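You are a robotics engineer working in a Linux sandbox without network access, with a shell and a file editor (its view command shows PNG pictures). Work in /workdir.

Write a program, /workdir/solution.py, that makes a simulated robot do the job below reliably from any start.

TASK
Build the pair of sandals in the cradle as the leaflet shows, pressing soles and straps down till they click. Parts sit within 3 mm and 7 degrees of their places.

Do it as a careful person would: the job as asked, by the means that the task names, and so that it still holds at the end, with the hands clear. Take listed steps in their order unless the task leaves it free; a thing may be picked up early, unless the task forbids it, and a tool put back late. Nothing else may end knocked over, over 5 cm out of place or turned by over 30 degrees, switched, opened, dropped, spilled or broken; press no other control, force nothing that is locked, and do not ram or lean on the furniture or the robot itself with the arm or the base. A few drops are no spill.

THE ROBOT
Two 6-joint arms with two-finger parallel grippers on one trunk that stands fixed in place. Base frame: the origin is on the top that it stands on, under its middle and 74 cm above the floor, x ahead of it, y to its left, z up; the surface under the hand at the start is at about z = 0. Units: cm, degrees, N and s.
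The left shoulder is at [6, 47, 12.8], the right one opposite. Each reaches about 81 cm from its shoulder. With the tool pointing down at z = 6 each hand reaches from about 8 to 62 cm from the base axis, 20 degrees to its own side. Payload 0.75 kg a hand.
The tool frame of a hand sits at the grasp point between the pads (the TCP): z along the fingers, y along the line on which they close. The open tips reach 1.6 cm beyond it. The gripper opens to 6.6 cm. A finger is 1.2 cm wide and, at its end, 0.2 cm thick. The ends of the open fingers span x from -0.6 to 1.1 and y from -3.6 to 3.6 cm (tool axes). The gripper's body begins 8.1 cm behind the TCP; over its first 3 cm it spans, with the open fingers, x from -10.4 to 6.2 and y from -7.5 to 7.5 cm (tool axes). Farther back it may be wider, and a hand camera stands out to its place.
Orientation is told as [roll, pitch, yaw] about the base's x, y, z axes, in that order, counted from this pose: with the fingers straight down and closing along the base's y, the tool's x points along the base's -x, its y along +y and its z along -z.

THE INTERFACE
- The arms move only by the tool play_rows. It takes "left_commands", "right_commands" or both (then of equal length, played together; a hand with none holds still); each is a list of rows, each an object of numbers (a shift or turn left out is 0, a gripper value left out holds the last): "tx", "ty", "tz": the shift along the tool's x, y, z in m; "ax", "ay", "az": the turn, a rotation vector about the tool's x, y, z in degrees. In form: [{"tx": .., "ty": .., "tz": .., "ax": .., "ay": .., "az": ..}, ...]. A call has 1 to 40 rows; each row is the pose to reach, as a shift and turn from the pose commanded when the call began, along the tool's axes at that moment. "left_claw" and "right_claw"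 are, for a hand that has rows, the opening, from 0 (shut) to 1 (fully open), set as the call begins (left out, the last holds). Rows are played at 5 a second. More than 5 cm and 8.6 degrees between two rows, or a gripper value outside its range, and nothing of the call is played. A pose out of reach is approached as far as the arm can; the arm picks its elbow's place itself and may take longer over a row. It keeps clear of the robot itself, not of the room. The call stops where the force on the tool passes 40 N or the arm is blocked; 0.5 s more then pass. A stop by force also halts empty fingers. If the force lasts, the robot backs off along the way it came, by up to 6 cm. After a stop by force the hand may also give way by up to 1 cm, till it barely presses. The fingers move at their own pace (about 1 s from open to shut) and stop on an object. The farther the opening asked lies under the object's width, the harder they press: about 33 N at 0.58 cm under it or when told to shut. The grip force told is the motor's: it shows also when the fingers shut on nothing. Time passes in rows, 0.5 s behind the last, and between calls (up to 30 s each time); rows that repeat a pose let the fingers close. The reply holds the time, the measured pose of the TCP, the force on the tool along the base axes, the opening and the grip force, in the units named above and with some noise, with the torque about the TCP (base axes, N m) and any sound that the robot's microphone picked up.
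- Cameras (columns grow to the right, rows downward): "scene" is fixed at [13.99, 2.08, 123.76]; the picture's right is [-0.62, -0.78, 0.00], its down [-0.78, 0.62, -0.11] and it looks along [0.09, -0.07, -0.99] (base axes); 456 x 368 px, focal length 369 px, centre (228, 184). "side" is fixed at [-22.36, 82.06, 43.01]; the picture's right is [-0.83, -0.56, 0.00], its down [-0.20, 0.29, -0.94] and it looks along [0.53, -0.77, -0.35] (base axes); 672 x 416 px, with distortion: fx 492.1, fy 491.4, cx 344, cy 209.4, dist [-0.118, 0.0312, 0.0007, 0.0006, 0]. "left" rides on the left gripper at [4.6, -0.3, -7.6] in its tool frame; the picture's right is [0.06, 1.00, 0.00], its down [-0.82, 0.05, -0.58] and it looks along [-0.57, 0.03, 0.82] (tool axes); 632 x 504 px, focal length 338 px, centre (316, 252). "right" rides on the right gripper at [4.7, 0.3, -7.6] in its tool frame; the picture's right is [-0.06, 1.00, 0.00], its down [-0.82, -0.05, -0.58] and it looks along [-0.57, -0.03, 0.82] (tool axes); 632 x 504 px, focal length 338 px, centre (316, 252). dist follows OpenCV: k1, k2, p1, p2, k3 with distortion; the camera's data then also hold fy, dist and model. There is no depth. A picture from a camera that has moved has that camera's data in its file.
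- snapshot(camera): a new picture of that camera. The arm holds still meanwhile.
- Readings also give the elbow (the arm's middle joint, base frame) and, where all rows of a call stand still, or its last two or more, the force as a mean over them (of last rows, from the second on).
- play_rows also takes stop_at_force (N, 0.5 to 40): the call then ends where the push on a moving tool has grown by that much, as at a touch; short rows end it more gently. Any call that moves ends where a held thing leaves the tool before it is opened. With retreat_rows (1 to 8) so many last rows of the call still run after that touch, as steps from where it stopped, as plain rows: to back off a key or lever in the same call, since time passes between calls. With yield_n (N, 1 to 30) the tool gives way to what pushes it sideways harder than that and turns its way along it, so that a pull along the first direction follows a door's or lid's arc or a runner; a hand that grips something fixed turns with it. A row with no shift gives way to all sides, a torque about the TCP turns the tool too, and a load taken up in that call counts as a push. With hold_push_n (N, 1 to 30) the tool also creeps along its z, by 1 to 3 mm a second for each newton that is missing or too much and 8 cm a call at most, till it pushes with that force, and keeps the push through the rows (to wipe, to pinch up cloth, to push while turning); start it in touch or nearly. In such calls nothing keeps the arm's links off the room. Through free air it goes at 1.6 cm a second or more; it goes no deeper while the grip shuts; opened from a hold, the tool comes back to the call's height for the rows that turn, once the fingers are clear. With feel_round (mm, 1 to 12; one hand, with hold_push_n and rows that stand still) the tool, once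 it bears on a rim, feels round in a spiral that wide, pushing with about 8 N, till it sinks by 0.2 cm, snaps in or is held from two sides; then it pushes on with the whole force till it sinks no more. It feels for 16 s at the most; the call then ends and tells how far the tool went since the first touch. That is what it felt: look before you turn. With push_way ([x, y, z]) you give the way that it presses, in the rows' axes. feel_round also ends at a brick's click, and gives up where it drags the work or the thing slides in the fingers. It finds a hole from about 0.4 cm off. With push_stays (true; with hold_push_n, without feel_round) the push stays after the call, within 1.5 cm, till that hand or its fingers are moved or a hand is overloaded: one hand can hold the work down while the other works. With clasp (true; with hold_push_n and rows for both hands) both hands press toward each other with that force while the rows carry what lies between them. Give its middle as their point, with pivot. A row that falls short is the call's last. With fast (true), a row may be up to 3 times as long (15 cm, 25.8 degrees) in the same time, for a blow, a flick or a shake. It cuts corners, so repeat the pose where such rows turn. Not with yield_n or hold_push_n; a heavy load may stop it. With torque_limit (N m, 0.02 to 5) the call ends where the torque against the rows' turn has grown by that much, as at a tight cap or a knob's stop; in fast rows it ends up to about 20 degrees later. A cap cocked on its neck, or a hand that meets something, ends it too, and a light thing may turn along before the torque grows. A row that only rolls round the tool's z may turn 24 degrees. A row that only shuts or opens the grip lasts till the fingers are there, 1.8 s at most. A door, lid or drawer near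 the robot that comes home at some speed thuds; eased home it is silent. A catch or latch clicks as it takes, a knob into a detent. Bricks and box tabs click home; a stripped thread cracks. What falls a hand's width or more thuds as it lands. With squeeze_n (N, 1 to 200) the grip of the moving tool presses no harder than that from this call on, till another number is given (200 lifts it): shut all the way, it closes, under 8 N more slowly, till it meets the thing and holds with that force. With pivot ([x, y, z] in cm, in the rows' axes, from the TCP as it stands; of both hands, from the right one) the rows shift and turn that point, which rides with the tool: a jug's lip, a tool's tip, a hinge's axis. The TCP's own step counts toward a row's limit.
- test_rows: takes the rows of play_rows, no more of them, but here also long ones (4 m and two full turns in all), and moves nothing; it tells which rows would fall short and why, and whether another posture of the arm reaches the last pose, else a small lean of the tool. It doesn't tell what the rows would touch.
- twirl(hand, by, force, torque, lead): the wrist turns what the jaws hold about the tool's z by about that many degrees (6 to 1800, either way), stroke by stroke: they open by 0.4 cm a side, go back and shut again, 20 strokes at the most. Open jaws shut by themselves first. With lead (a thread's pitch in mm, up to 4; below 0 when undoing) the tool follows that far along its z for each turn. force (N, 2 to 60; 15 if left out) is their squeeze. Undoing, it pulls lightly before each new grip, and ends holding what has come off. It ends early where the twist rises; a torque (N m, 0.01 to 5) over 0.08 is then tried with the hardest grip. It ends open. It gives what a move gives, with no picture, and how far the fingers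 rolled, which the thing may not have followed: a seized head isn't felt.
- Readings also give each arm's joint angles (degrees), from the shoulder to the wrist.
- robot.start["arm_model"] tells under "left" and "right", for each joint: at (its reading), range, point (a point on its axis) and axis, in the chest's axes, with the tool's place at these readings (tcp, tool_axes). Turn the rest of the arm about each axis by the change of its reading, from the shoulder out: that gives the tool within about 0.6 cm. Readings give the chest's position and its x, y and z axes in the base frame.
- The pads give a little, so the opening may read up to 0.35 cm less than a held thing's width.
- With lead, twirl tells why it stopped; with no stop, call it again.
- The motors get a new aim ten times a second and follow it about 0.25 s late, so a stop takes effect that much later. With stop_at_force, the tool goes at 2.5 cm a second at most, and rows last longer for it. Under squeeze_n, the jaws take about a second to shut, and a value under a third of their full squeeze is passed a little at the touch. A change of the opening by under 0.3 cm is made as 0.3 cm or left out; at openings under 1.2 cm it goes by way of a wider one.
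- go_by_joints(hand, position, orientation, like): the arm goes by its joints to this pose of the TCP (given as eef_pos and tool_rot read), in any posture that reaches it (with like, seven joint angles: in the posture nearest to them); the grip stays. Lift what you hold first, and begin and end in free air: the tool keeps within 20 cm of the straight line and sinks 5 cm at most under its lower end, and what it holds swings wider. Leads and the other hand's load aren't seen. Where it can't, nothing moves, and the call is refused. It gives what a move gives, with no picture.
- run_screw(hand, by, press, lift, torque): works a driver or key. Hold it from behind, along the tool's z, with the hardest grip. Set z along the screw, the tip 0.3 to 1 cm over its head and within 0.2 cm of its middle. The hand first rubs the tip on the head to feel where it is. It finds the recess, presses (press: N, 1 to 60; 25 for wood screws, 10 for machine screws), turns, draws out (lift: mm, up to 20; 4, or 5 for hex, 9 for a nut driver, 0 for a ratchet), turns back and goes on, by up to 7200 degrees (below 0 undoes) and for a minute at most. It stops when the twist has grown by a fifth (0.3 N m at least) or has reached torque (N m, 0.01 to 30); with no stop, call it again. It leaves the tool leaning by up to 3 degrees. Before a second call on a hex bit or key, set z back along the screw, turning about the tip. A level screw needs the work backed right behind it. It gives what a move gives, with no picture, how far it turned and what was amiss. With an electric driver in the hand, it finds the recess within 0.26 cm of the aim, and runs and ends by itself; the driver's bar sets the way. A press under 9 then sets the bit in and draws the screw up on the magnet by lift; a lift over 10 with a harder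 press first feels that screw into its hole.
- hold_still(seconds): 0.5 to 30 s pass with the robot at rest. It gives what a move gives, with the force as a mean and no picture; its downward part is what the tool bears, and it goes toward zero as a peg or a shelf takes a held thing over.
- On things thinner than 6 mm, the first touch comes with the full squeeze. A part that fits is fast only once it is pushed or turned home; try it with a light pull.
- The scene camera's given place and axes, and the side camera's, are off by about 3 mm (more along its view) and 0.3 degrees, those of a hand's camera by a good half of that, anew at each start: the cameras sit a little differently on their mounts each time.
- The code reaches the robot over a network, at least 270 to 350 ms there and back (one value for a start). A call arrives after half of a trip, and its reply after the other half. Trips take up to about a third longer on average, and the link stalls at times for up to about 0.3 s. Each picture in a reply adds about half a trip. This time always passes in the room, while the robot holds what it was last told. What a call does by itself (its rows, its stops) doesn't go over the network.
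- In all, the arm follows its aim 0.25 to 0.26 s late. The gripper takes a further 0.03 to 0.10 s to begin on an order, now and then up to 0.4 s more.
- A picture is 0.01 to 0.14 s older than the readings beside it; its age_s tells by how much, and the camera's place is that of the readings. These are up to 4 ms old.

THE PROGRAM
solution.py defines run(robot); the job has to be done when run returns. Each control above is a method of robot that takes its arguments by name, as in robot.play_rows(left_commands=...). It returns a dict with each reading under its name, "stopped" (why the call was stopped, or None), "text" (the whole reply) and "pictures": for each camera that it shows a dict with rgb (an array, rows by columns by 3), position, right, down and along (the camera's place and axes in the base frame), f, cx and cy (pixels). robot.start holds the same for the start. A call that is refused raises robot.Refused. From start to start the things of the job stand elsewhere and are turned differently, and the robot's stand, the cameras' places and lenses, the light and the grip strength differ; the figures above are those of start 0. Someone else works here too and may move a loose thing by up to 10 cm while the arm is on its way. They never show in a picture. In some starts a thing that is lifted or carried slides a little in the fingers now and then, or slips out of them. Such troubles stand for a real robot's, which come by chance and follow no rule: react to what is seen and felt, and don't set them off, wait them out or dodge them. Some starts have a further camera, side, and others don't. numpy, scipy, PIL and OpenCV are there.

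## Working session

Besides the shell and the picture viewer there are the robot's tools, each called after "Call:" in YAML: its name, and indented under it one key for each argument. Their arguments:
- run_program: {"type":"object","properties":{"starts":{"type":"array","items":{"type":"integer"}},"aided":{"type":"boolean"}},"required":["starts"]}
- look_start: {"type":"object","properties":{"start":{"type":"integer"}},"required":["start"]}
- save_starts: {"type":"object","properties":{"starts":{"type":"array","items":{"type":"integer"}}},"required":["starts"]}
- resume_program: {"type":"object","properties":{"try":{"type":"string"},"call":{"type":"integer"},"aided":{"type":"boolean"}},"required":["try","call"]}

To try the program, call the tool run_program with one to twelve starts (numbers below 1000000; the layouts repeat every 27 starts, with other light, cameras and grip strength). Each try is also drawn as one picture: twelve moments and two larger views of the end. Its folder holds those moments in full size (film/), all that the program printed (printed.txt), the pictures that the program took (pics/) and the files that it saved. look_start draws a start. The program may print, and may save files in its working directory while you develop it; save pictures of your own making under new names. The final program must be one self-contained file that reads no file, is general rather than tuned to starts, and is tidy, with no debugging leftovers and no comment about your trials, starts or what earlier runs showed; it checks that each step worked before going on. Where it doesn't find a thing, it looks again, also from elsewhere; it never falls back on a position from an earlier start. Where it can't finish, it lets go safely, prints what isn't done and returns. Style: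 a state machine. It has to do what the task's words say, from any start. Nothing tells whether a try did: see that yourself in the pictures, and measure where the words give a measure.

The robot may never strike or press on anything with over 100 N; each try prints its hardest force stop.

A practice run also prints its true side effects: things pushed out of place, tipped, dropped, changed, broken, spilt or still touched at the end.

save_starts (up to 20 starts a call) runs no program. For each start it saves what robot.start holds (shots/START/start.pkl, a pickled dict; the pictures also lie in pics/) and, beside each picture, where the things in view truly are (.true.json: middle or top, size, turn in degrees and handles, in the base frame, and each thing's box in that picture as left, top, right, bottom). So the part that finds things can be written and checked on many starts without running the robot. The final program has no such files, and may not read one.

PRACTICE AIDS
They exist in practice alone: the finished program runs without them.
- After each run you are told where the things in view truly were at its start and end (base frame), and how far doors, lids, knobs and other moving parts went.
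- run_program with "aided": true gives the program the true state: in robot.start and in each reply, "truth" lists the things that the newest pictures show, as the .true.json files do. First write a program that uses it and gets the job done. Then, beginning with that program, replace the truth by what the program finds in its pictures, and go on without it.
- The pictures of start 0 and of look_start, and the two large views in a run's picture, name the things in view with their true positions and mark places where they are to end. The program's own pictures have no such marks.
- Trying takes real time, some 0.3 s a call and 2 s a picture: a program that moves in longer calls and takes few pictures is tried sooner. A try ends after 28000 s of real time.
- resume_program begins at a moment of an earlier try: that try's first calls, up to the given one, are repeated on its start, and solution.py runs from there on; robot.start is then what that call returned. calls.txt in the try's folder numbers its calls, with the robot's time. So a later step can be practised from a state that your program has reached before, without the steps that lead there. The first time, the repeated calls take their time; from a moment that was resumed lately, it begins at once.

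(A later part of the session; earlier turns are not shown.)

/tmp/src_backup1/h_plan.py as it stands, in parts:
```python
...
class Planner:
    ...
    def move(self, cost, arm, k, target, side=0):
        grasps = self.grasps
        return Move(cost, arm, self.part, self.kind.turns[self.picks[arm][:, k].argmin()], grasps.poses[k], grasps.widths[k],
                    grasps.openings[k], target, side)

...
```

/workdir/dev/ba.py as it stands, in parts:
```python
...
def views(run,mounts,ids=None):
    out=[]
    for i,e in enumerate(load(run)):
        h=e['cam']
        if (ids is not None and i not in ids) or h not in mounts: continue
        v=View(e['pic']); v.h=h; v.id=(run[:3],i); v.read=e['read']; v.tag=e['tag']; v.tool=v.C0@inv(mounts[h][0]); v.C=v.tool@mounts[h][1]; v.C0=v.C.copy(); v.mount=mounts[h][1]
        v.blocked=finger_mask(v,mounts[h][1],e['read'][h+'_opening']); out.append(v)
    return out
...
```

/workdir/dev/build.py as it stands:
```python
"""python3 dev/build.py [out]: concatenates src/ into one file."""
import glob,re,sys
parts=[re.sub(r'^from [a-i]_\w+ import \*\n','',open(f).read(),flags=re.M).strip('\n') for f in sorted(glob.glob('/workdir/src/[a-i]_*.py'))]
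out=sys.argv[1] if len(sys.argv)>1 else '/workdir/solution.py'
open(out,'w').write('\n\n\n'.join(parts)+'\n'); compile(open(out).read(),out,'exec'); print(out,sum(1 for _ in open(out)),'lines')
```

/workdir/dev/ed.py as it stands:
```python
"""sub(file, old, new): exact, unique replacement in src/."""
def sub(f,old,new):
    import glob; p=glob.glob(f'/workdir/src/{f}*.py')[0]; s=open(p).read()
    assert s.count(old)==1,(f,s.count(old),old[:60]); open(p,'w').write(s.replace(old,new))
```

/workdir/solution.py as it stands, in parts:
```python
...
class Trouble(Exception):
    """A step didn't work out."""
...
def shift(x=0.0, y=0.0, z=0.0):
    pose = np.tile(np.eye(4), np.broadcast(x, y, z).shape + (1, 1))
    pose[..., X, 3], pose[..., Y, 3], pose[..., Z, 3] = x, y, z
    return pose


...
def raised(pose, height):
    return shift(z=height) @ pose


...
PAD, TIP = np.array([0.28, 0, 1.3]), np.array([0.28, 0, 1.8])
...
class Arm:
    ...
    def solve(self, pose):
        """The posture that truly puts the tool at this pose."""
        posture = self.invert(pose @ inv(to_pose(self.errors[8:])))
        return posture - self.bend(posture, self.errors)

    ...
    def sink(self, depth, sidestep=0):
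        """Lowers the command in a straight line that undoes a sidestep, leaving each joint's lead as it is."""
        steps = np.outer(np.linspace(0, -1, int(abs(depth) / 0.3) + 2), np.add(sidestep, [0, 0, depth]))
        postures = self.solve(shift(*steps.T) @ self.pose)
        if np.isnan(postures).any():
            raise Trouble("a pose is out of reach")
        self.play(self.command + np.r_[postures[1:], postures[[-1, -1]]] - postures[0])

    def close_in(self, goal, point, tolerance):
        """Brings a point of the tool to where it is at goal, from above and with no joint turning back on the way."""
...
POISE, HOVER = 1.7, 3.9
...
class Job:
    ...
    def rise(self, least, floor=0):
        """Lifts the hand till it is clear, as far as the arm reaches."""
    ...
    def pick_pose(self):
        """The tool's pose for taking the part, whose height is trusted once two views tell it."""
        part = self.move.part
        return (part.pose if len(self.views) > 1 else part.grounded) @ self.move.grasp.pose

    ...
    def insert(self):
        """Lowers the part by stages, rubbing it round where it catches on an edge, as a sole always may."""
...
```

```bash
cd /workdir; cat src/i_job.py
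```

```text
from h_plan import *
# ----------------------------------------------------------- the state machine

MOST_TROUBLES, MOST_MOVES, MOST_ATTEMPTS = 30, 70, 5
# All but the first come of pictures that show too little.
MISHAPS = Trouble, ValueError, IndexError, StopIteration, cv2.error


class Job:
    """Each state does one step and returns the next state."""

    def __init__(self, robot):
        self.link = Link(robot)
        self.arms = [Hand(self.link, "left"), Hand(self.link, "right")]
        self.arm = None  # the one that is out of its parking place
        self.bench, self.calibrated = None, False
        self.move, self.hold = None, None  # the move under way, and its part's pose in the tool's axes while it is held
        self.views = []  # the looks at a part before it is taken
        self.suspects, self.clues = [], []  # places where something is amiss, and the looks that showed it
        self.seated = None  # the tool's pose with the held part in its place
        self.troubles, self.moves, self.surveys, self.clicks = [], 0, 0, 0
        self.attempts = 0  # to seat the part at hand
        self.doubts, self.presses = 0, 0  # how often it didn't show, and how often it didn't click
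        self.replans = 0  # how often a closer look has upset the plan for taking it
        self.tamped = False  # whether it has been tamped since it was let go
        self.unheard = []  # the parts that lie in their places but were not heard to click
        self.slides = 0  # how often a part was seen to have slid in the fingers

    def run(self):
        state = self.set_up
        while state:
            try:
                state = state()
            except MISHAPS as trouble:
                self.troubles.append(str(trouble))
                if state in (self.approach, self.take):
                    self.bench.fumbles.append(self.pick_pose())
                if len(self.troubles) > MOST_TROUBLES + 3:
                    break
                state = self.recover if len(self.troubles) < MOST_TROUBLES else self.finish
        self.report()

    def report(self):
        built = [(part.kind, part.side) for part in self.bench.built] if self.bench else []
        missing = [f"{name} {kind.name}" for kind in KINDS for side, name in ((1, "left"), (-1, "right"))
                   if (kind, side) not in built]
        missing += [f"the click of a {part.kind.name}" for part in self.unheard]
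        print(f"Not done: {', '.join(missing)}." if missing else "Both sandals are built.")
        print(f"Slides in the fingers: {self.slides}. Troubles: {'; '.join(self.troubles) or 'none'}.")

    # ---- moving about

    @property
    def clicked(self):
        return self.link.clicks > self.clicks

    def cargo(self):
        if self.hold is None:
            return NOTHING
        cloud = self.move.part.shape.cloud
        return put(self.hold, cloud[::len(cloud) // 250 + 1])

    def obstacles(self, arm, floor=0):
        if not self.calibrated:
            return Obstacles(arm, self.bench.room, [], 5, 3)
        return self.bench.obstacles(arm, floor=floor)

    def travel(self, arm, posture, opening=None, floor=0):
        """Takes an arm round the obstacles to a posture, after parking the other."""
        if self.arm not in (arm, None):
            self.park()
        self.arm = arm
        widest = max(arm.reading("opening"), opening or 0)
        arm.follow(self.obstacles(arm, floor).route(arm.posture, posture, widest, self.cargo()), opening)

    def rise(self, least, floor=0):
        """Lifts the hand till it is clear, as far as the arm reaches."""
        arm, heights = self.arm, np.arange(1, 11)
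        start = shift(*arm.sidestep(arm.pose)) @ arm.pose
        postures = arm.solve(raised(start, heights))
        costs = self.obstacles(arm, floor).crowding(postures, arm.reading("opening"), self.cargo()).clip(0, 9)
        costs += 0.1 * heights + 3 * (least - heights).clip(0)
        reached = np.cumprod(in_range(postures)) > 0
        if reached.any():
            height = heights[costs[reached].argmin()]
            arm.follow(arm.solve(raised(start, np.linspace(0, height, int(height / 0.8) + 2)[1:])))
        if arm.adrift:
            arm.anchor()

    def park(self):
        self.travel(self.arm, PARK, 6.6)
        self.arm = None

    def look_from(self, arm, postures):
        views = []
        for posture in tour(arm.posture, postures):
            self.travel(arm, posture, 6.6, 6)
            views.append(arm.look())
        return views

    def look_over(self, spots, height):
        """Views of the spots, each taken by the arm on its side."""
        views = []
        for arm in sorted(self.arms, key=lambda arm: arm is not self.arm):
            own = spots[(spots[:, Y] - self.bench.cradle.middle[Y]) * arm.side > 0]
            views += self.look_from(arm, arm.wide_views(own, self.obstacles(arm, 6), self.bench.leaflet, height))
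        return views

    # ---- getting to know the bench

    def set_up(self):
        for arm in self.arms:
            if arm.lens is None:
                arm.mount(self.link.robot.start["pictures"][arm.hand])
            arm.anchor()
            arm.follow([PARK], 6.6)
        return self.find_cradle

    def find_cradle(self):
        for swing in (0, 25, -15):
            for arm in self.arms:
                arm.follow([PARK + [swing * max(arm.side, 0), -abs(swing), 0, 0, 0, 0]])
            try:
                self.bench = Bench(find_fixtures(View(self.link.call("snapshot", camera="scene")["pictures"]["scene"])))
                return self.calibrate
            except Trouble as trouble:
                self.troubles.append(str(trouble))
        return self.finish

    def calibrate(self):
        """Looks at the fixtures and over the whole bench, and learns from that where the hands truly are."""
        bench, close, wide, more = self.bench, [], [], len(self.troubles)
        for arm, rack in zip(self.arms, bench.racks):
            obstacles, spots = self.obstacles(arm), bench.spots()
            close += self.look_from(arm, [*arm.close_views(bench.cradle, 6 + more, obstacles),
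                                          *arm.close_views(rack, 3 + more, obstacles)])
            views = self.look_over(spots[(spots[:, Y] - bench.cradle.middle[Y]) * arm.side > 0], 24)
            wide += views
            arm.find_lens([view for view in close + wide if view.arm is arm])
            arm.tint = bench_tint(views)
        if not calibrate(self.arms, close, wide, [bench.cradle, *bench.racks]):
            raise Trouble("the hands' pictures of the cradle don't agree")
        self.bench, self.calibrated = Bench([bench.cradle, *bench.racks, bench.leaflet]), True
        self.bench.take_stock(close + wide)
        return self.choose

    def search(self):
        """Looks round the places where something is amiss or, with none, over the whole bench."""
        spots = self.bench.spots(self.suspects, 14) if self.suspects else self.bench.spots()
        self.surveys += not self.suspects
        views, self.suspects, self.clues = self.clues, [], []
        if self.arm:
            self.rise(2, 6)
        self.bench.take_stock(views + self.look_over(spots, (24, 17, 21)[(self.surveys + len(self.troubles)) % 3]))
        return self.choose

    def choose(self):
        """Picks the next move, in the order of the leaflet."""
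        bench, kind = self.bench, self.bench.due
        if kind is None:
            return self.finish
        first = self.arm.side if self.arm else 1
        parts = sorted(bench.of(kind, bench.loose), key=lambda part: bench.side_for(part) != first)
        for part, side in itertools.product(parts, (1, -1)) if not (self.presses or self.tamped) else ():
            if bench.in_place(part, side, 0 if kind.clicks else 0.5) and (side == part.side or not kind.handed):
                self.move = Move(0, self.arm, part, None, part.pose, side, True)
                return self.press if kind.clicks else self.tamp
        self.moves += 1
        self.move = next(filter(None, (next_move(bench, self.arms, part) for part in parts)), None)
        if self.move and self.moves <= MOST_MOVES:
            return self.approach
        self.troubles.append(f"no hand gets the {kind.name} built in" if parts else f"no loose {kind.name} shows")
        if self.surveys > 3 or self.moves > MOST_MOVES:
            return self.finish
        for part in parts:
            bench.loose.remove(part)
        return self.search

    # ---- taking a part

    def pick_pose(self):
        """The tool's pose for taking the part, whose height is trusted once two views tell it."""
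        part = self.move.part
        return (part.pose if len(self.views) > 1 else part.grounded) @ self.move.grasp.pose

    def see_part(self):
        """Looks at the part that is to be taken. Tells whether the planned move still suits it."""
        part, before = self.move.part, self.pick_pose()
        self.views.append(self.arm.look())
        self.bench.read(self.views[-1])
        if not self.bench.confirm(part, self.views, min(0.06 * self.doubts, 0.2)):
            self.doubts, self.clues = self.doubts + 1, self.views[-1:]
            self.lose_track(f"the {part.kind.name} isn't where it was")
        suits = np.all(apart(before, self.pick_pose()) < np.array([0.8, 8]) * max(1, 0.4 + 0.3 * self.replans))
        self.replans += not suits
        return suits

    def lose_track(self, why):
        part, self.hold = self.move.part, None
        if part in self.bench.loose:
            self.bench.loose.remove(part)
        self.suspects.append(part.middle)
        raise Trouble(why)

    def approach(self):
        arm, opening = self.move.arm, self.move.grasp.opening
        self.views = []
        self.travel(arm, self.obstacles(arm).vantage(self.pick_pose(), opening), opening)
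        return self.take if self.see_part() else self.choose

    def take(self):
        arm, grasp = self.arm, self.move.grasp
        room, sidestep = (grasp.opening - grasp.width) / 2, arm.sidestep(self.pick_pose())
        for _ in range(2):
            arm.close_in(shift(*sidestep) @ raised(self.pick_pose(), POISE), PAD, 0.08 + 0.1 * room)
            self.views = self.views[:1]
            if not self.see_part():
                self.rise(2)
                return self.choose
            miss = put(arm.tool(self.views[-1].posture), PAD) - put(self.pick_pose(), PAD) - sidestep
            if norm(miss[:2]) < 0.25 * room + 0.03:
                break
        arm.sink(miss[Z] - 0.05, sidestep)
        kind = self.move.part.kind
        if arm.grip(0, kind.squeeze) > grasp.width and kind.soft:  # the fingers lie beside a notch, not in it
            grasp.width = kind.pinches[0].width
        if not self.fingers_agree():
            self.lose_track(f"the fingers didn't close on the {kind.name}")
        self.bench.loose.remove(self.move.part)
        self.hold = shift(*(put(inv(arm.pose) @ self.pick_pose(), PAD) - PAD) * [1, 0, 1]) @ inv(grasp.closed.pose)
        self.attempts = self.doubts = self.replans = 0
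        self.tamped, self.clicks = False, self.link.clicks
        self.rise(3)
        return self.weigh_up

    def fingers_agree(self):
        width = self.move.grasp.width
        return max(0.6 * width - 0.5, 0.1) < self.arm.reading("opening") < width + 0.6

    def see_held(self, view, others=()):
        """Brings the hold up to date. Tells whether the part shows clearly; if it doesn't, the fingers must feel it."""
        part = self.move.part
        hold = fit_held(view, part, self.hold, self.move.grasp.width, others) if self.fingers_agree() else None
        if hold is not None:
            self.hold = hold
        part.pose = self.arm.pose @ self.hold
        if self.arm.reading("opening") <= 0.1:
            self.lose_track(f"the {part.kind.name} isn't in the fingers")
        return hold is not None

    def weigh_up(self):
        """Sees how the part sits in the fingers, and decides where it can go from that hold."""
        move = self.move
        seen = self.see_held(self.arm.look())
        takes = {self.arm: replace(move.grasp, pose=inv(self.hold), cost=0, skew=0)[None]}
        planner = Planner(self.bench, self.arms, move.part, move.side)
        self.attempts += 1
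        onward = planner.build_in(takes) if move.builds and seen and self.attempts <= MOST_ATTEMPTS else None
        onward = onward or planner.lay_aside(takes, move.clear_of)
        if onward is None:
            raise Trouble(f"there is no place to put the {move.part.kind.name}")
        self.move = onward
        return self.carry

    def carry(self):
        move, arm = self.move, self.arm
        self.travel(arm, arm.solve(raised(move.target @ inv(self.hold), HOVER)))
        return self.aim if move.builds else self.set_down

    def slid(self):
        """Whether the part sits otherwise in the fingers than the move was planned for."""
        distance, angle = apart(self.move.grasp.pose @ shift(*PAD), inv(self.hold) @ shift(*PAD))
        slid = bool(distance > 0.35 or angle > 5)
        self.slides += slid
        return slid

    def let_go(self):
        self.arm.grip(self.move.grasp.release)
        self.hold = None
        self.rise(3)

    def set_down(self):
        move, arm = self.move, self.arm
        self.see_held(arm.look())
        if self.slid():
            return self.weigh_up
        tool = move.target @ inv(self.hold)
        arm.sink(1 + arm.close_in(raised(tool, 1), PAD, 0.3)[Z])
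        move.part.pose, move.part.moves = replace(move.part, pose=move.target).settled, move.part.moves + 1
        self.bench.loose.append(move.part)
        arm.relax()
        self.let_go()
        return self.reconsider if self.attempts > MOST_ATTEMPTS else self.choose

    def reconsider(self):
        """Looks for what keeps a part out of its place, and doubts the part under it if no click vouches for that."""
        under = [part for part in self.bench.built if part.side == self.move.side]
        if under and not under[-1].kind.clicks:
            self.bench.built.remove(under[-1])
        self.suspects.append(self.bench.goal(self.move.part.kind, self.move.side)[:3, 3])
        self.troubles.append(f"the {self.move.part.kind.name} doesn't go into its place")
        return self.search

    # ---- building it in

    def aim(self):
        """Brings the part to just above its place, as the hand's camera sees the two."""
        move, arm, kind = self.move, self.arm, self.move.part.kind
        for attempt in range(4):
            view = arm.look()
            if not self.see_held(view) or self.slid():
                self.rise(1)
                return self.weigh_up
            error = self.bench.register(view, move.side, [move.part, *self.bench.loose_near(move.target)])
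            goal = self.bench.goal(kind, move.side)
            turn = min(kind.turns, key=lambda turn: apart(goal @ turn, move.target)[1])
            self.seated = error @ goal @ turn @ inv(self.hold)
            feet = put(self.hold, put(inv(turn), grid([-6, 6] if kind.handed else [0], [0], [0])))
            miss = put(arm.tool(view.posture), feet) - put(self.seated, feet)
            if attempt and norm(miss[:, :2] * [0.7, 1], axis=1).max() < 0.09 + 0.03 * attempt + 0.1 * kind.handed:
                break
            arm.close_in(raised(self.seated, kind.entry + 0.35), feet.mean(0), 0.08 + 0.04 * kind.handed)
        return self.insert

    def proud(self):
        """How far the held part would still be above its place if it hadn't slid in the fingers."""
        foot = self.hold[:3, 3]
        return (put(self.arm.pose, foot) - put(self.seated, foot))[Z]

    def insert(self):
        """Lowers the part by stages, rubbing it round where it catches on an edge, as a sole always may."""
        kind, height = self.move.part.kind, self.proud()
        radius = kind.rub * min(0.7 + 0.3 * self.attempts, 1.6)
        for lower in kind.stages:
            if kind.handed:
                self.arm.rub(self.seated, radius, kind.entry, lower - 0.1)
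            else:
                self.arm.sink(height - lower)
            height = lower
            if self.proud() > max(lower + 0.2, 0.35):
                height = max(self.proud() - 0.45, lower - 0.1)
                self.arm.rub(self.seated, radius, self.proud(), height)
            if self.proud() > lower + 0.5 and not self.clicked:
                self.rise(3)
                return self.weigh_up
        return self.push if kind.paint in STRAP_PAINTS else self.release

    def press_down(self, point, firmly):
        """Pushes till the part clicks, the robot stops, or the hand has gone deeper than the part can."""
        floor = put(self.arm.pose, point)[Z] - 0.9
        try:
            for force, rows in [(8, 3), (8, 3), (12, 3), (26, 3)] if firmly else [(6, 3)] * 8:
                if self.clicked or put(self.arm.pose, point)[Z] < floor:
                    break
                self.arm.bear_down(point, force, rows)
        except Stopped:
            pass
        self.arm.relax()

    def push(self):
        """Presses a strap home while it is still held."""
        self.arm.grip(0)
        self.press_down(PAD, self.attempts > 2)
        if not self.clicked:
            seen = self.see_held(self.arm.look(), self.bench.built)
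            if not (seen and self.bench.in_place(self.move.part, self.move.side, 0.15)):
                self.rise(3)
                return self.weigh_up
        return self.release

    def release(self):
        part = self.move.part
        part.pose = self.bench.goal(part.kind, self.move.side)
        self.bench.loose.append(part)
        self.let_go()
        return self.tick_off if self.clicked else self.inspect

    def inspect(self):
        """Checks by sight that the part lies in its place."""
        part, side, view = self.move.part, self.move.side, self.arm.look()
        view.camera = inv(self.bench.register(view, side, self.bench.loose_near(part.pose))) @ view.camera
        self.bench.read(view)
        part.pose = raised(self.bench.goal(part.kind, side), 0.1 * part.kind.clicks)
        seen = self.bench.confirm(part, [view], 0.07, (NEAR, FAR))
        if seen and self.bench.in_place(part, side):
            return self.press if part.kind.clicks else self.tick_off
        if not (part.kind.clicks or self.tamped):
            return self.tamp
        if not seen:
            self.lose_track(f"the {part.kind.name} doesn't show in its place")
        self.troubles.append(f"the {part.kind.name} doesn't lie in its place")
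        return self.choose

    def touch_down(self, x, y, z):
        """Lowers the shut fingertips to just over a point of the part in its place. Returns the tool's pose."""
        point = self.bench.goal(self.move.part.kind, self.move.side) @ shift(x, y * self.move.side, z + 0.15)
        arm, tool = plan_press(self.bench, self.arms, self.move.part, point, self.arm)
        self.travel(arm, arm.solve(raised(tool, HOVER)), 0)
        arm.sink(0.7 + arm.close_in(raised(tool, 0.7), TIP, 0.15)[Z])
        return tool

    def tamp(self):
        """Rubs a part that has no catch down into its place with the fingertips."""
        self.tamped = True
        tool = self.touch_down(*self.move.part.kind.presses[0])
        self.arm.rub(tool, 0.6, -0.1, -0.6)
        self.rise(4)
        self.arm.grip(6.6)
        return self.inspect

    def press(self):
        """Presses a part that lies in its place till it clicks."""
        kind = self.move.part.kind
        for firmly, point in itertools.product((False, True), kind.presses):
            if not self.clicked:
                tool = self.touch_down(*point)
                if (put(self.arm.pose, TIP) - put(tool, TIP))[Z] > 0.55:
                    self.presses += 1
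                    self.lose_track(f"the {kind.name} stands too high to be pressed home")
                self.press_down(TIP, firmly)
                self.rise(2)
        if not self.clicked:
            self.presses += 1
            if self.presses < 3:
                self.lose_track(f"the {kind.name} doesn't click")
            self.unheard.append(self.move.part)
        return self.tick_off

    def tick_off(self):
        part, side = self.move.part, self.move.side
        self.bench.loose.remove(part)
        part.side, part.pose = side, self.bench.goal(part.kind, side)
        self.bench.built.append(part)
        self.clicks, self.presses, self.tamped = self.link.clicks, 0, False
        return self.choose

    # ---- when something goes wrong, and the end

    def recover(self):
        """Gets the hand clear, and finds out what became of the part."""
        arm = self.arm
        if self.bench is None:
            return self.set_up
        if arm:
            arm.relax()
            if self.hold is None:
                self.suspects.append(arm.pose[:3, 3])
                arm.grip(min(arm.reading("opening") + 1.5, 6.6))
            self.rise(2)
        if not self.calibrated:
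            self.suspects = []
            return self.calibrate
        return self.search if self.hold is None else self.weigh_up

    def finish(self):
        """Lets go of what is still held, near the bench, and parks the arm."""
        if self.hold is not None:
            points = put(self.arm.pose, np.r_[self.cargo(), fingers(FINGERTIP, self.arm.reading("opening"))])
            below = height_map(np.concatenate([thing.cloud for thing in self.bench.things]))[cells_of(points)]
            self.arm.sink((points[:, Z] - below).min())
            self.let_go()
        if self.arm:
            self.park()


def run(robot):
    Job(robot).run()
```

```bash
cd /workdir; cat src/d_arm.py
```

```text
from b_shapes import *
# ---------------------------------------------------------------------- arms

LOWEST = np.array([-165, -95, 24, -150, 14, -168])
HIGHEST = np.array([165, 66, 168, 150, 121, 168])
SAG = np.array([0, 0.095, 0.115, 0.25, 0, 0])
PLAY = np.array([0.25, 0.15, 0, 0.19, 0.13, 0.3])
PLAY_PER_LOAD = np.array([0, 0.045, 0.076, 0, 0, 0])
GIVE = np.array([0.25, 0.21, 0.24, 0.7, 0.7, 3]) / 100  # degrees per N cm
BERTH = 13  # how far the pads keep from the arm's upright axis, except just above the bench


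def to_row(pose):
    return dict(zip(("tx", "ty", "tz", "ax", "ay", "az"), (to_step(pose) / [100, 100, 100, 1, 1, 1]).tolist()))


class Link:
    """The robot, with its last readings and what it has heard."""

    def __init__(self, robot):
        self.robot, self.readings, self.clicks = robot, robot.start, 0

    def call(self, control, **arguments):
        try:
            reply = getattr(self.robot, control)(**arguments)
        except self.robot.Refused as refusal:
            raise Trouble(f"{control} was refused: {refusal}") from None
        if control != "snapshot":
            self.readings = reply
        self.clicks += any(word in str(reply.get("heard")) for word in ("snap", "click"))
        return reply


class Stopped(Trouble):
    """The robot ended a move early."""


class Arm:
    """One arm. A posture is six joint angles as the motors read them."""

    def __init__(self, link, hand):
        self.link, self.hand = link, hand
        self.side = 1 if hand == "left" else -1
        self.shoulder = np.array([6, 47 * self.side, 12.8])
        self.signs = np.array([-self.side, 1, 1, -self.side, 1, -self.side])
        self.errors = np.zeros(14)
        self.command, self.adrift = None, False  # after a stop, the command is known only roughly

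    def reading(self, name):
        return self.link.readings[f"{self.hand}_{name}"]

    def links(self, posture):
        """The frames of the six joints and of the tool, along the last axis but two."""
        q = np.moveaxis(posture, -1, 0)
        steps = (shift(*self.shoulder) @ spin(Z, q[0]), spin(Y, q[1]), shift(6, 0, 30) @ spin(Y, q[2] - 90),
                 shift(30) @ spin(X, q[3]), spin(Y, q[4]), spin(X, q[5]), shift(19.97) @ spin(Y, 90))
        return np.stack(list(itertools.accumulate(steps, np.matmul)), -3)

    def nominal(self, posture):
        return self.links(posture)[..., 6, :, :]

    @staticmethod
    def levers(frames, point):
        """The torque that each joint needs to push up at a point, per newton."""
        axes = np.stack([frames[..., j, :3, k] for j, k in enumerate((Z, Y, Y, X, Y, X))], -2)
        return np.cross(axes, point[..., None, :] - frames[..., :6, :3, 3])[..., Z]

    def load(self, posture):
        """Roughly the torque of the arm's weight on each joint."""
        frames = self.links(posture)
        weights = ((0.139, frames[..., 2, :3, 3], 2), (0.072, frames[..., 3, :3, 3], 3),
                   (0.12, put(frames[..., 6, :, :], [-1, 0, -12]), 6))
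        return sum(mass * self.levers(frames, point) * (np.arange(6) < carriers) for mass, point, carriers in weights)

    def bend(self, posture, errors):
        return errors[:6] + np.r_[0, errors[6], errors[7] - 0.065, 0, 0, 0] * self.load(posture)

    def tool(self, posture, errors=None):
        """Where the tool truly is at this posture."""
        errors = self.errors if errors is None else errors
        return self.nominal(posture + self.bend(posture, errors)) @ to_pose(errors[8:])

    def invert(self, pose):
        """The joint angles for a nominal pose; NaN where it is out of reach."""
        wrist = pose[..., :3, 3] - 19.97 * pose[..., :3, Z] - self.shoulder
        upper, reach = np.hypot(6, 30), norm(wrist, axis=-1)
        reach = np.where((reach > 5) & (reach < upper + 29.9), reach, np.nan)
        crook = np.degrees(np.arctan2(6, 30))
        base = np.degrees(np.arctan2(wrist[..., Y], wrist[..., X]))
        lift = np.degrees(np.arccos(wrist[..., Z] / reach) - np.arccos((36 + reach ** 2) / (2 * upper * reach))) - crook
        elbow = 180 + crook - np.degrees(np.arccos((1836 - reach ** 2) / (60 * upper)))
        rest = spin(Y, 90 - lift - elbow) @ spin(Z, -base) @ pose @ spin(Y, -90)
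        wrist = np.degrees([np.arctan2(rest[..., 1, 0], -rest[..., 2, 0]), np.arccos(np.clip(rest[..., 0, 0], -1, 1)),
                            np.arctan2(rest[..., 0, 1], rest[..., 0, 2])])
        return np.stack([base, lift, elbow, *wrist], -1)

    def solve(self, pose):
        """The posture that truly puts the tool at this pose."""
        posture = self.invert(pose @ inv(to_pose(self.errors[8:])))
        return posture - self.bend(posture, self.errors)

    def told_pose(self):
        roll, pitch, yaw = self.reading("tool_rot")
        return shift(*self.reading("eef_pos")) @ spin(Z, yaw) @ spin(Y, pitch) @ spin(X, roll) @ DOWN

    @property
    def posture(self):
        """The joint readings, sharpened by the finer reading of the tool's pose."""
        q = np.delete(self.reading("joint angles"), 2) * self.signs
        poses = self.nominal(q + np.r_[np.zeros((1, 6)), 0.1 * np.eye(6)])
        weight = np.array([3, 3, 3, 1, 1, 1])
        back = inv(poses[0])
        slopes = np.array([to_step(back @ pose) * weight / 0.1 for pose in poses[1:]])
        return q + np.linalg.solve(slopes @ slopes.T + np.eye(6), slopes @ (to_step(back @ self.told_pose()) * weight))

    @property
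    def pose(self):
        return self.tool(self.posture)

    def lead(self, posture, way):
        """What to command so that soft, sticking joints that move this way arrive at the posture."""
        load = self.load(posture)
        return posture + SAG * load + way * (PLAY + PLAY_PER_LOAD * np.abs(load))

    def anchor(self):
        """Makes the command known, and brings the joints within their ranges. The hand must be in free air."""
        posture = self.posture
        usual = self.invert(self.nominal(posture))
        self.command = self.lead(np.clip(np.where(np.isnan(usual), posture, usual), LOWEST + 1, HIGHEST - 1), 0)
        pose = self.nominal(self.command)
        angles = Rotation.from_matrix((pose @ DOWN)[:3, :3]).as_euler("xyz", degrees=True)
        self.link.call("go_by_joints", hand=self.hand, position=pose[:3, 3].tolist(), orientation=angles.tolist(),
                       like=np.insert(self.command * self.signs, 2, 0).tolist())
        self.adrift = False

    def play(self, commands, opening=None, **options):
        """Plays commanded postures as rows."""
        rows = [self.command]
        for command in commands:
            poses = self.nominal(np.linspace(rows[-1], command, 7))
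            distance, angle = 6 * np.max([apart(*pair) for pair in zip(poses, poses[1:])], 0)
            count = int(max(distance / 4, angle / 6.5, np.abs(command - rows[-1]).max() / 7)) + 1
            rows += list(np.linspace(rows[-1], command, count + 1)[1:])
        if opening is not None:
            options[f"{self.hand}_claw"] = float(np.clip(opening / 6.6, 0, 1))
        for first in range(1, len(rows), 18):
            batch = np.array(rows[first:first + 18])
            options[f"{self.hand}_commands"] = list(map(to_row, inv(self.nominal(self.command)) @ self.nominal(batch)))
            reply = self.link.call("play_rows", **options)
            self.command = batch[-1]
            if reply["stopped"] or np.abs(self.posture - self.command).max() > 12:
                self.command, self.adrift = self.posture, True
                raise Stopped(reply["stopped"] or f"the {self.hand} arm didn't follow")
            if any("out of reach" in name for name in reply):
                self.command, self.adrift = self.lead(self.posture, 0), True

    def follow(self, postures, opening=None):
        if np.isnan(postures).any():
            raise Trouble("a pose is out of reach")
        last, commands = self.posture, []
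        way = np.sign(self.command - self.lead(last, 0))
        for posture in postures:
            way = np.where(np.abs(posture - last) > 0.02, np.sign(posture - last), way)
            commands.append(self.lead(posture, way))
            last = posture
        self.play(commands, opening)

    def sidestep(self, pose):
        """The shift that the hand in this pose needs to get up past the arm's own foot."""
        outward = (put(pose, PAD) - self.shoulder) * [1, 1, 0]
        return unit(outward) * max(BERTH - norm(outward), 0)

    def sink(self, depth, sidestep=0):
        """Lowers the command in a straight line that undoes a sidestep, leaving each joint's lead as it is."""
        steps = np.outer(np.linspace(0, -1, int(abs(depth) / 0.3) + 2), np.add(sidestep, [0, 0, depth]))
        postures = self.solve(shift(*steps.T) @ self.pose)
        if np.isnan(postures).any():
            raise Trouble("a pose is out of reach")
        self.play(self.command + np.r_[postures[1:], postures[[-1, -1]]] - postures[0])

    def close_in(self, goal, point, tolerance):
        """Brings a point of the tool to where it is at goal, from above and with no joint turning back on the way."""
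        end = self.solve(goal)
        step = self.solve(raised(goal, 0.5)) - end
        backward = np.array([put(self.tool(end + nudge), point)[X] for nudge in np.eye(6)]) < put(goal, point)[X]
        way = np.where(np.abs(step) > 0.06, np.sign(step), np.where(backward, 1, -1))
        step = way * np.maximum(np.abs(step), 0.3)
        for attempt in range(4):
            self.follow([end + k * step for k in (4, 3, 2)])
            for k in (1, 0):
                move = -way * np.maximum(-way * (end + k * step - self.posture), 0)
                self.play(self.command + np.outer([0.5, 1] if k else [0.5, 1, 1, 1], move))
            miss = put(self.pose, point) - put(goal, point)
            if norm(miss[:2]) < tolerance + 0.025 * attempt:
                break
        return miss

    def rub(self, centre, radius, top, bottom):
        """Circles down from one height over a pose to another, spiralling out and in again."""
        along = np.linspace(0, 1, 18)
        radii, angles = radius * np.interp(along, [0, 0.25, 0.7, 0.95], [0.4, 1, 1, 0]), np.pi * (1 + 5.6 * along)
        heights = np.interp(along, [0, 0.85], [top, bottom])
        self.follow(self.solve(shift(radii * np.cos(angles), radii * np.sin(angles), heights) @ centre))

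    def bear_down(self, point, force, rows):
        """Pushes straight down at a point of the tool with about so many newtons more, as each joint gives."""
        frames = self.links(self.posture)
        change = -force * GIVE * self.levers(frames, put(frames[6], point))
        self.play(self.command + np.outer(np.arange(1, rows + 1) / rows, change))

    def relax(self):
        """Stops pushing, without drawing up."""
        posture, pose = self.posture, self.pose
        if not self.adrift:
            way = np.nan_to_num(np.sign(self.solve(raised(pose, -0.1)) - posture))
            self.play([self.lead(posture, 0.5 * way)] * 2)

    def grip(self, opening, force=200):
        self.play([self.command] * 7, opening, squeeze_n=force)
        return self.reading("opening")
```

```bash
cd /workdir; python3 - <<'EOF'
import sys; sys.path.insert(0,'dev')
from ed import sub
sub('d_', '''        """Brings a point of the tool to where it is at goal, from above and with no joint turning back on the way."""
        end = self.solve(goal)''', '''        """Brings a point of the tool to where it is at goal, from above and with no joint turning back on the way.
        Returns by how much it is off."""
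        end = self.solve(goal)''')
sub('d_', '''            if norm(miss[:2]) < tolerance + 0.025 * attempt:
                break''', '''            if norm(miss[:2]) < tolerance + 0.025 * attempt or miss[Z] > HELD_UP:
                break''')
sub('d_', '''BERTH = 13  # how far''', '''HELD_UP = 0.6  # a hand that stays so far above its aim rests on something
BERTH = 13  # how far''')
sub('i_', '''        arm, grasp = self.arm, self.move.grasp
        room, sidestep''', '''        arm, grasp, kind = self.arm, self.move.grasp, self.move.part.kind
        room, sidestep''')
sub('i_', '''            arm.close_in(shift(*sidestep) @ raised(self.pick_pose(), POISE), PAD, 0.08 + 0.1 * room)
            self.views = self.views[:1]''', '''            miss = arm.close_in(shift(*sidestep) @ raised(self.pick_pose(), POISE), PAD, 0.08 + 0.1 * room)
            if miss[Z] > HELD_UP or norm(miss[:2]) > 0.3:
                self.rise(2)
                raise Trouble(f"something keeps the fingers from the {kind.name}")
            self.views = self.views[:1]''')
sub('i_', '''        arm.sink(miss[Z] - 0.05, sidestep)
        kind = self.move.part.kind
''', '''        arm.sink(miss[Z] - 0.05, sidestep)
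''')
EOF
python3 dev/build.py; awk 'length>120' solution.py | wc -l; diff dev/candidate_041.py solution.py; cp solution.py dev/candidate_042.py; md5sum solution.py; grep -n "fumbles" src/*.py
```

```text
/workdir/solution.py 2399 lines
0
622a623
> HELD_UP = 0.6  # a hand that stays so far above its aim rests on something
795c796,797
<         """Brings a point of the tool to where it is at goal, from above and with no joint turning back on the way."""
---
>         """Brings a point of the tool to where it is at goal, from above and with no joint turning back on the way.
>         Returns by how much it is off."""
807c809
<             if norm(miss[:2]) < tolerance + 0.025 * attempt:
---
>             if norm(miss[:2]) < tolerance + 0.025 * attempt or miss[Z] > HELD_UP:
2140c2142
<         arm, grasp = self.arm, self.move.grasp
---
>         arm, grasp, kind = self.arm, self.move.grasp, self.move.part.kind
2143c2145,2148
<             arm.close_in(shift(*sidestep) @ raised(self.pick_pose(), POISE), PAD, 0.08 + 0.1 * room)
---
>             miss = arm.close_in(shift(*sidestep) @ raised(self.pick_pose(), POISE), PAD, 0.08 + 0.1 * room)
>             if miss[Z] > HELD_UP or norm(miss[:2]) > 0.3:
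>                 self.rise(2)
>                 raise Trouble(f"something keeps the fingers from the {kind.name}")
2152d2156
<         kind = self.move.part.kind
bd0ceab7e56d85462fe0f9f3fc5dd7b8  solution.py
src/g_bench.py:113:        self.fumbles = []  # the tool's poses in which it failed to take a part
src/h_plan.py:68:            for fumble in self.bench.fumbles:
src/i_job.py:37:                    self.bench.fumbles.append(self.pick_pose())
```

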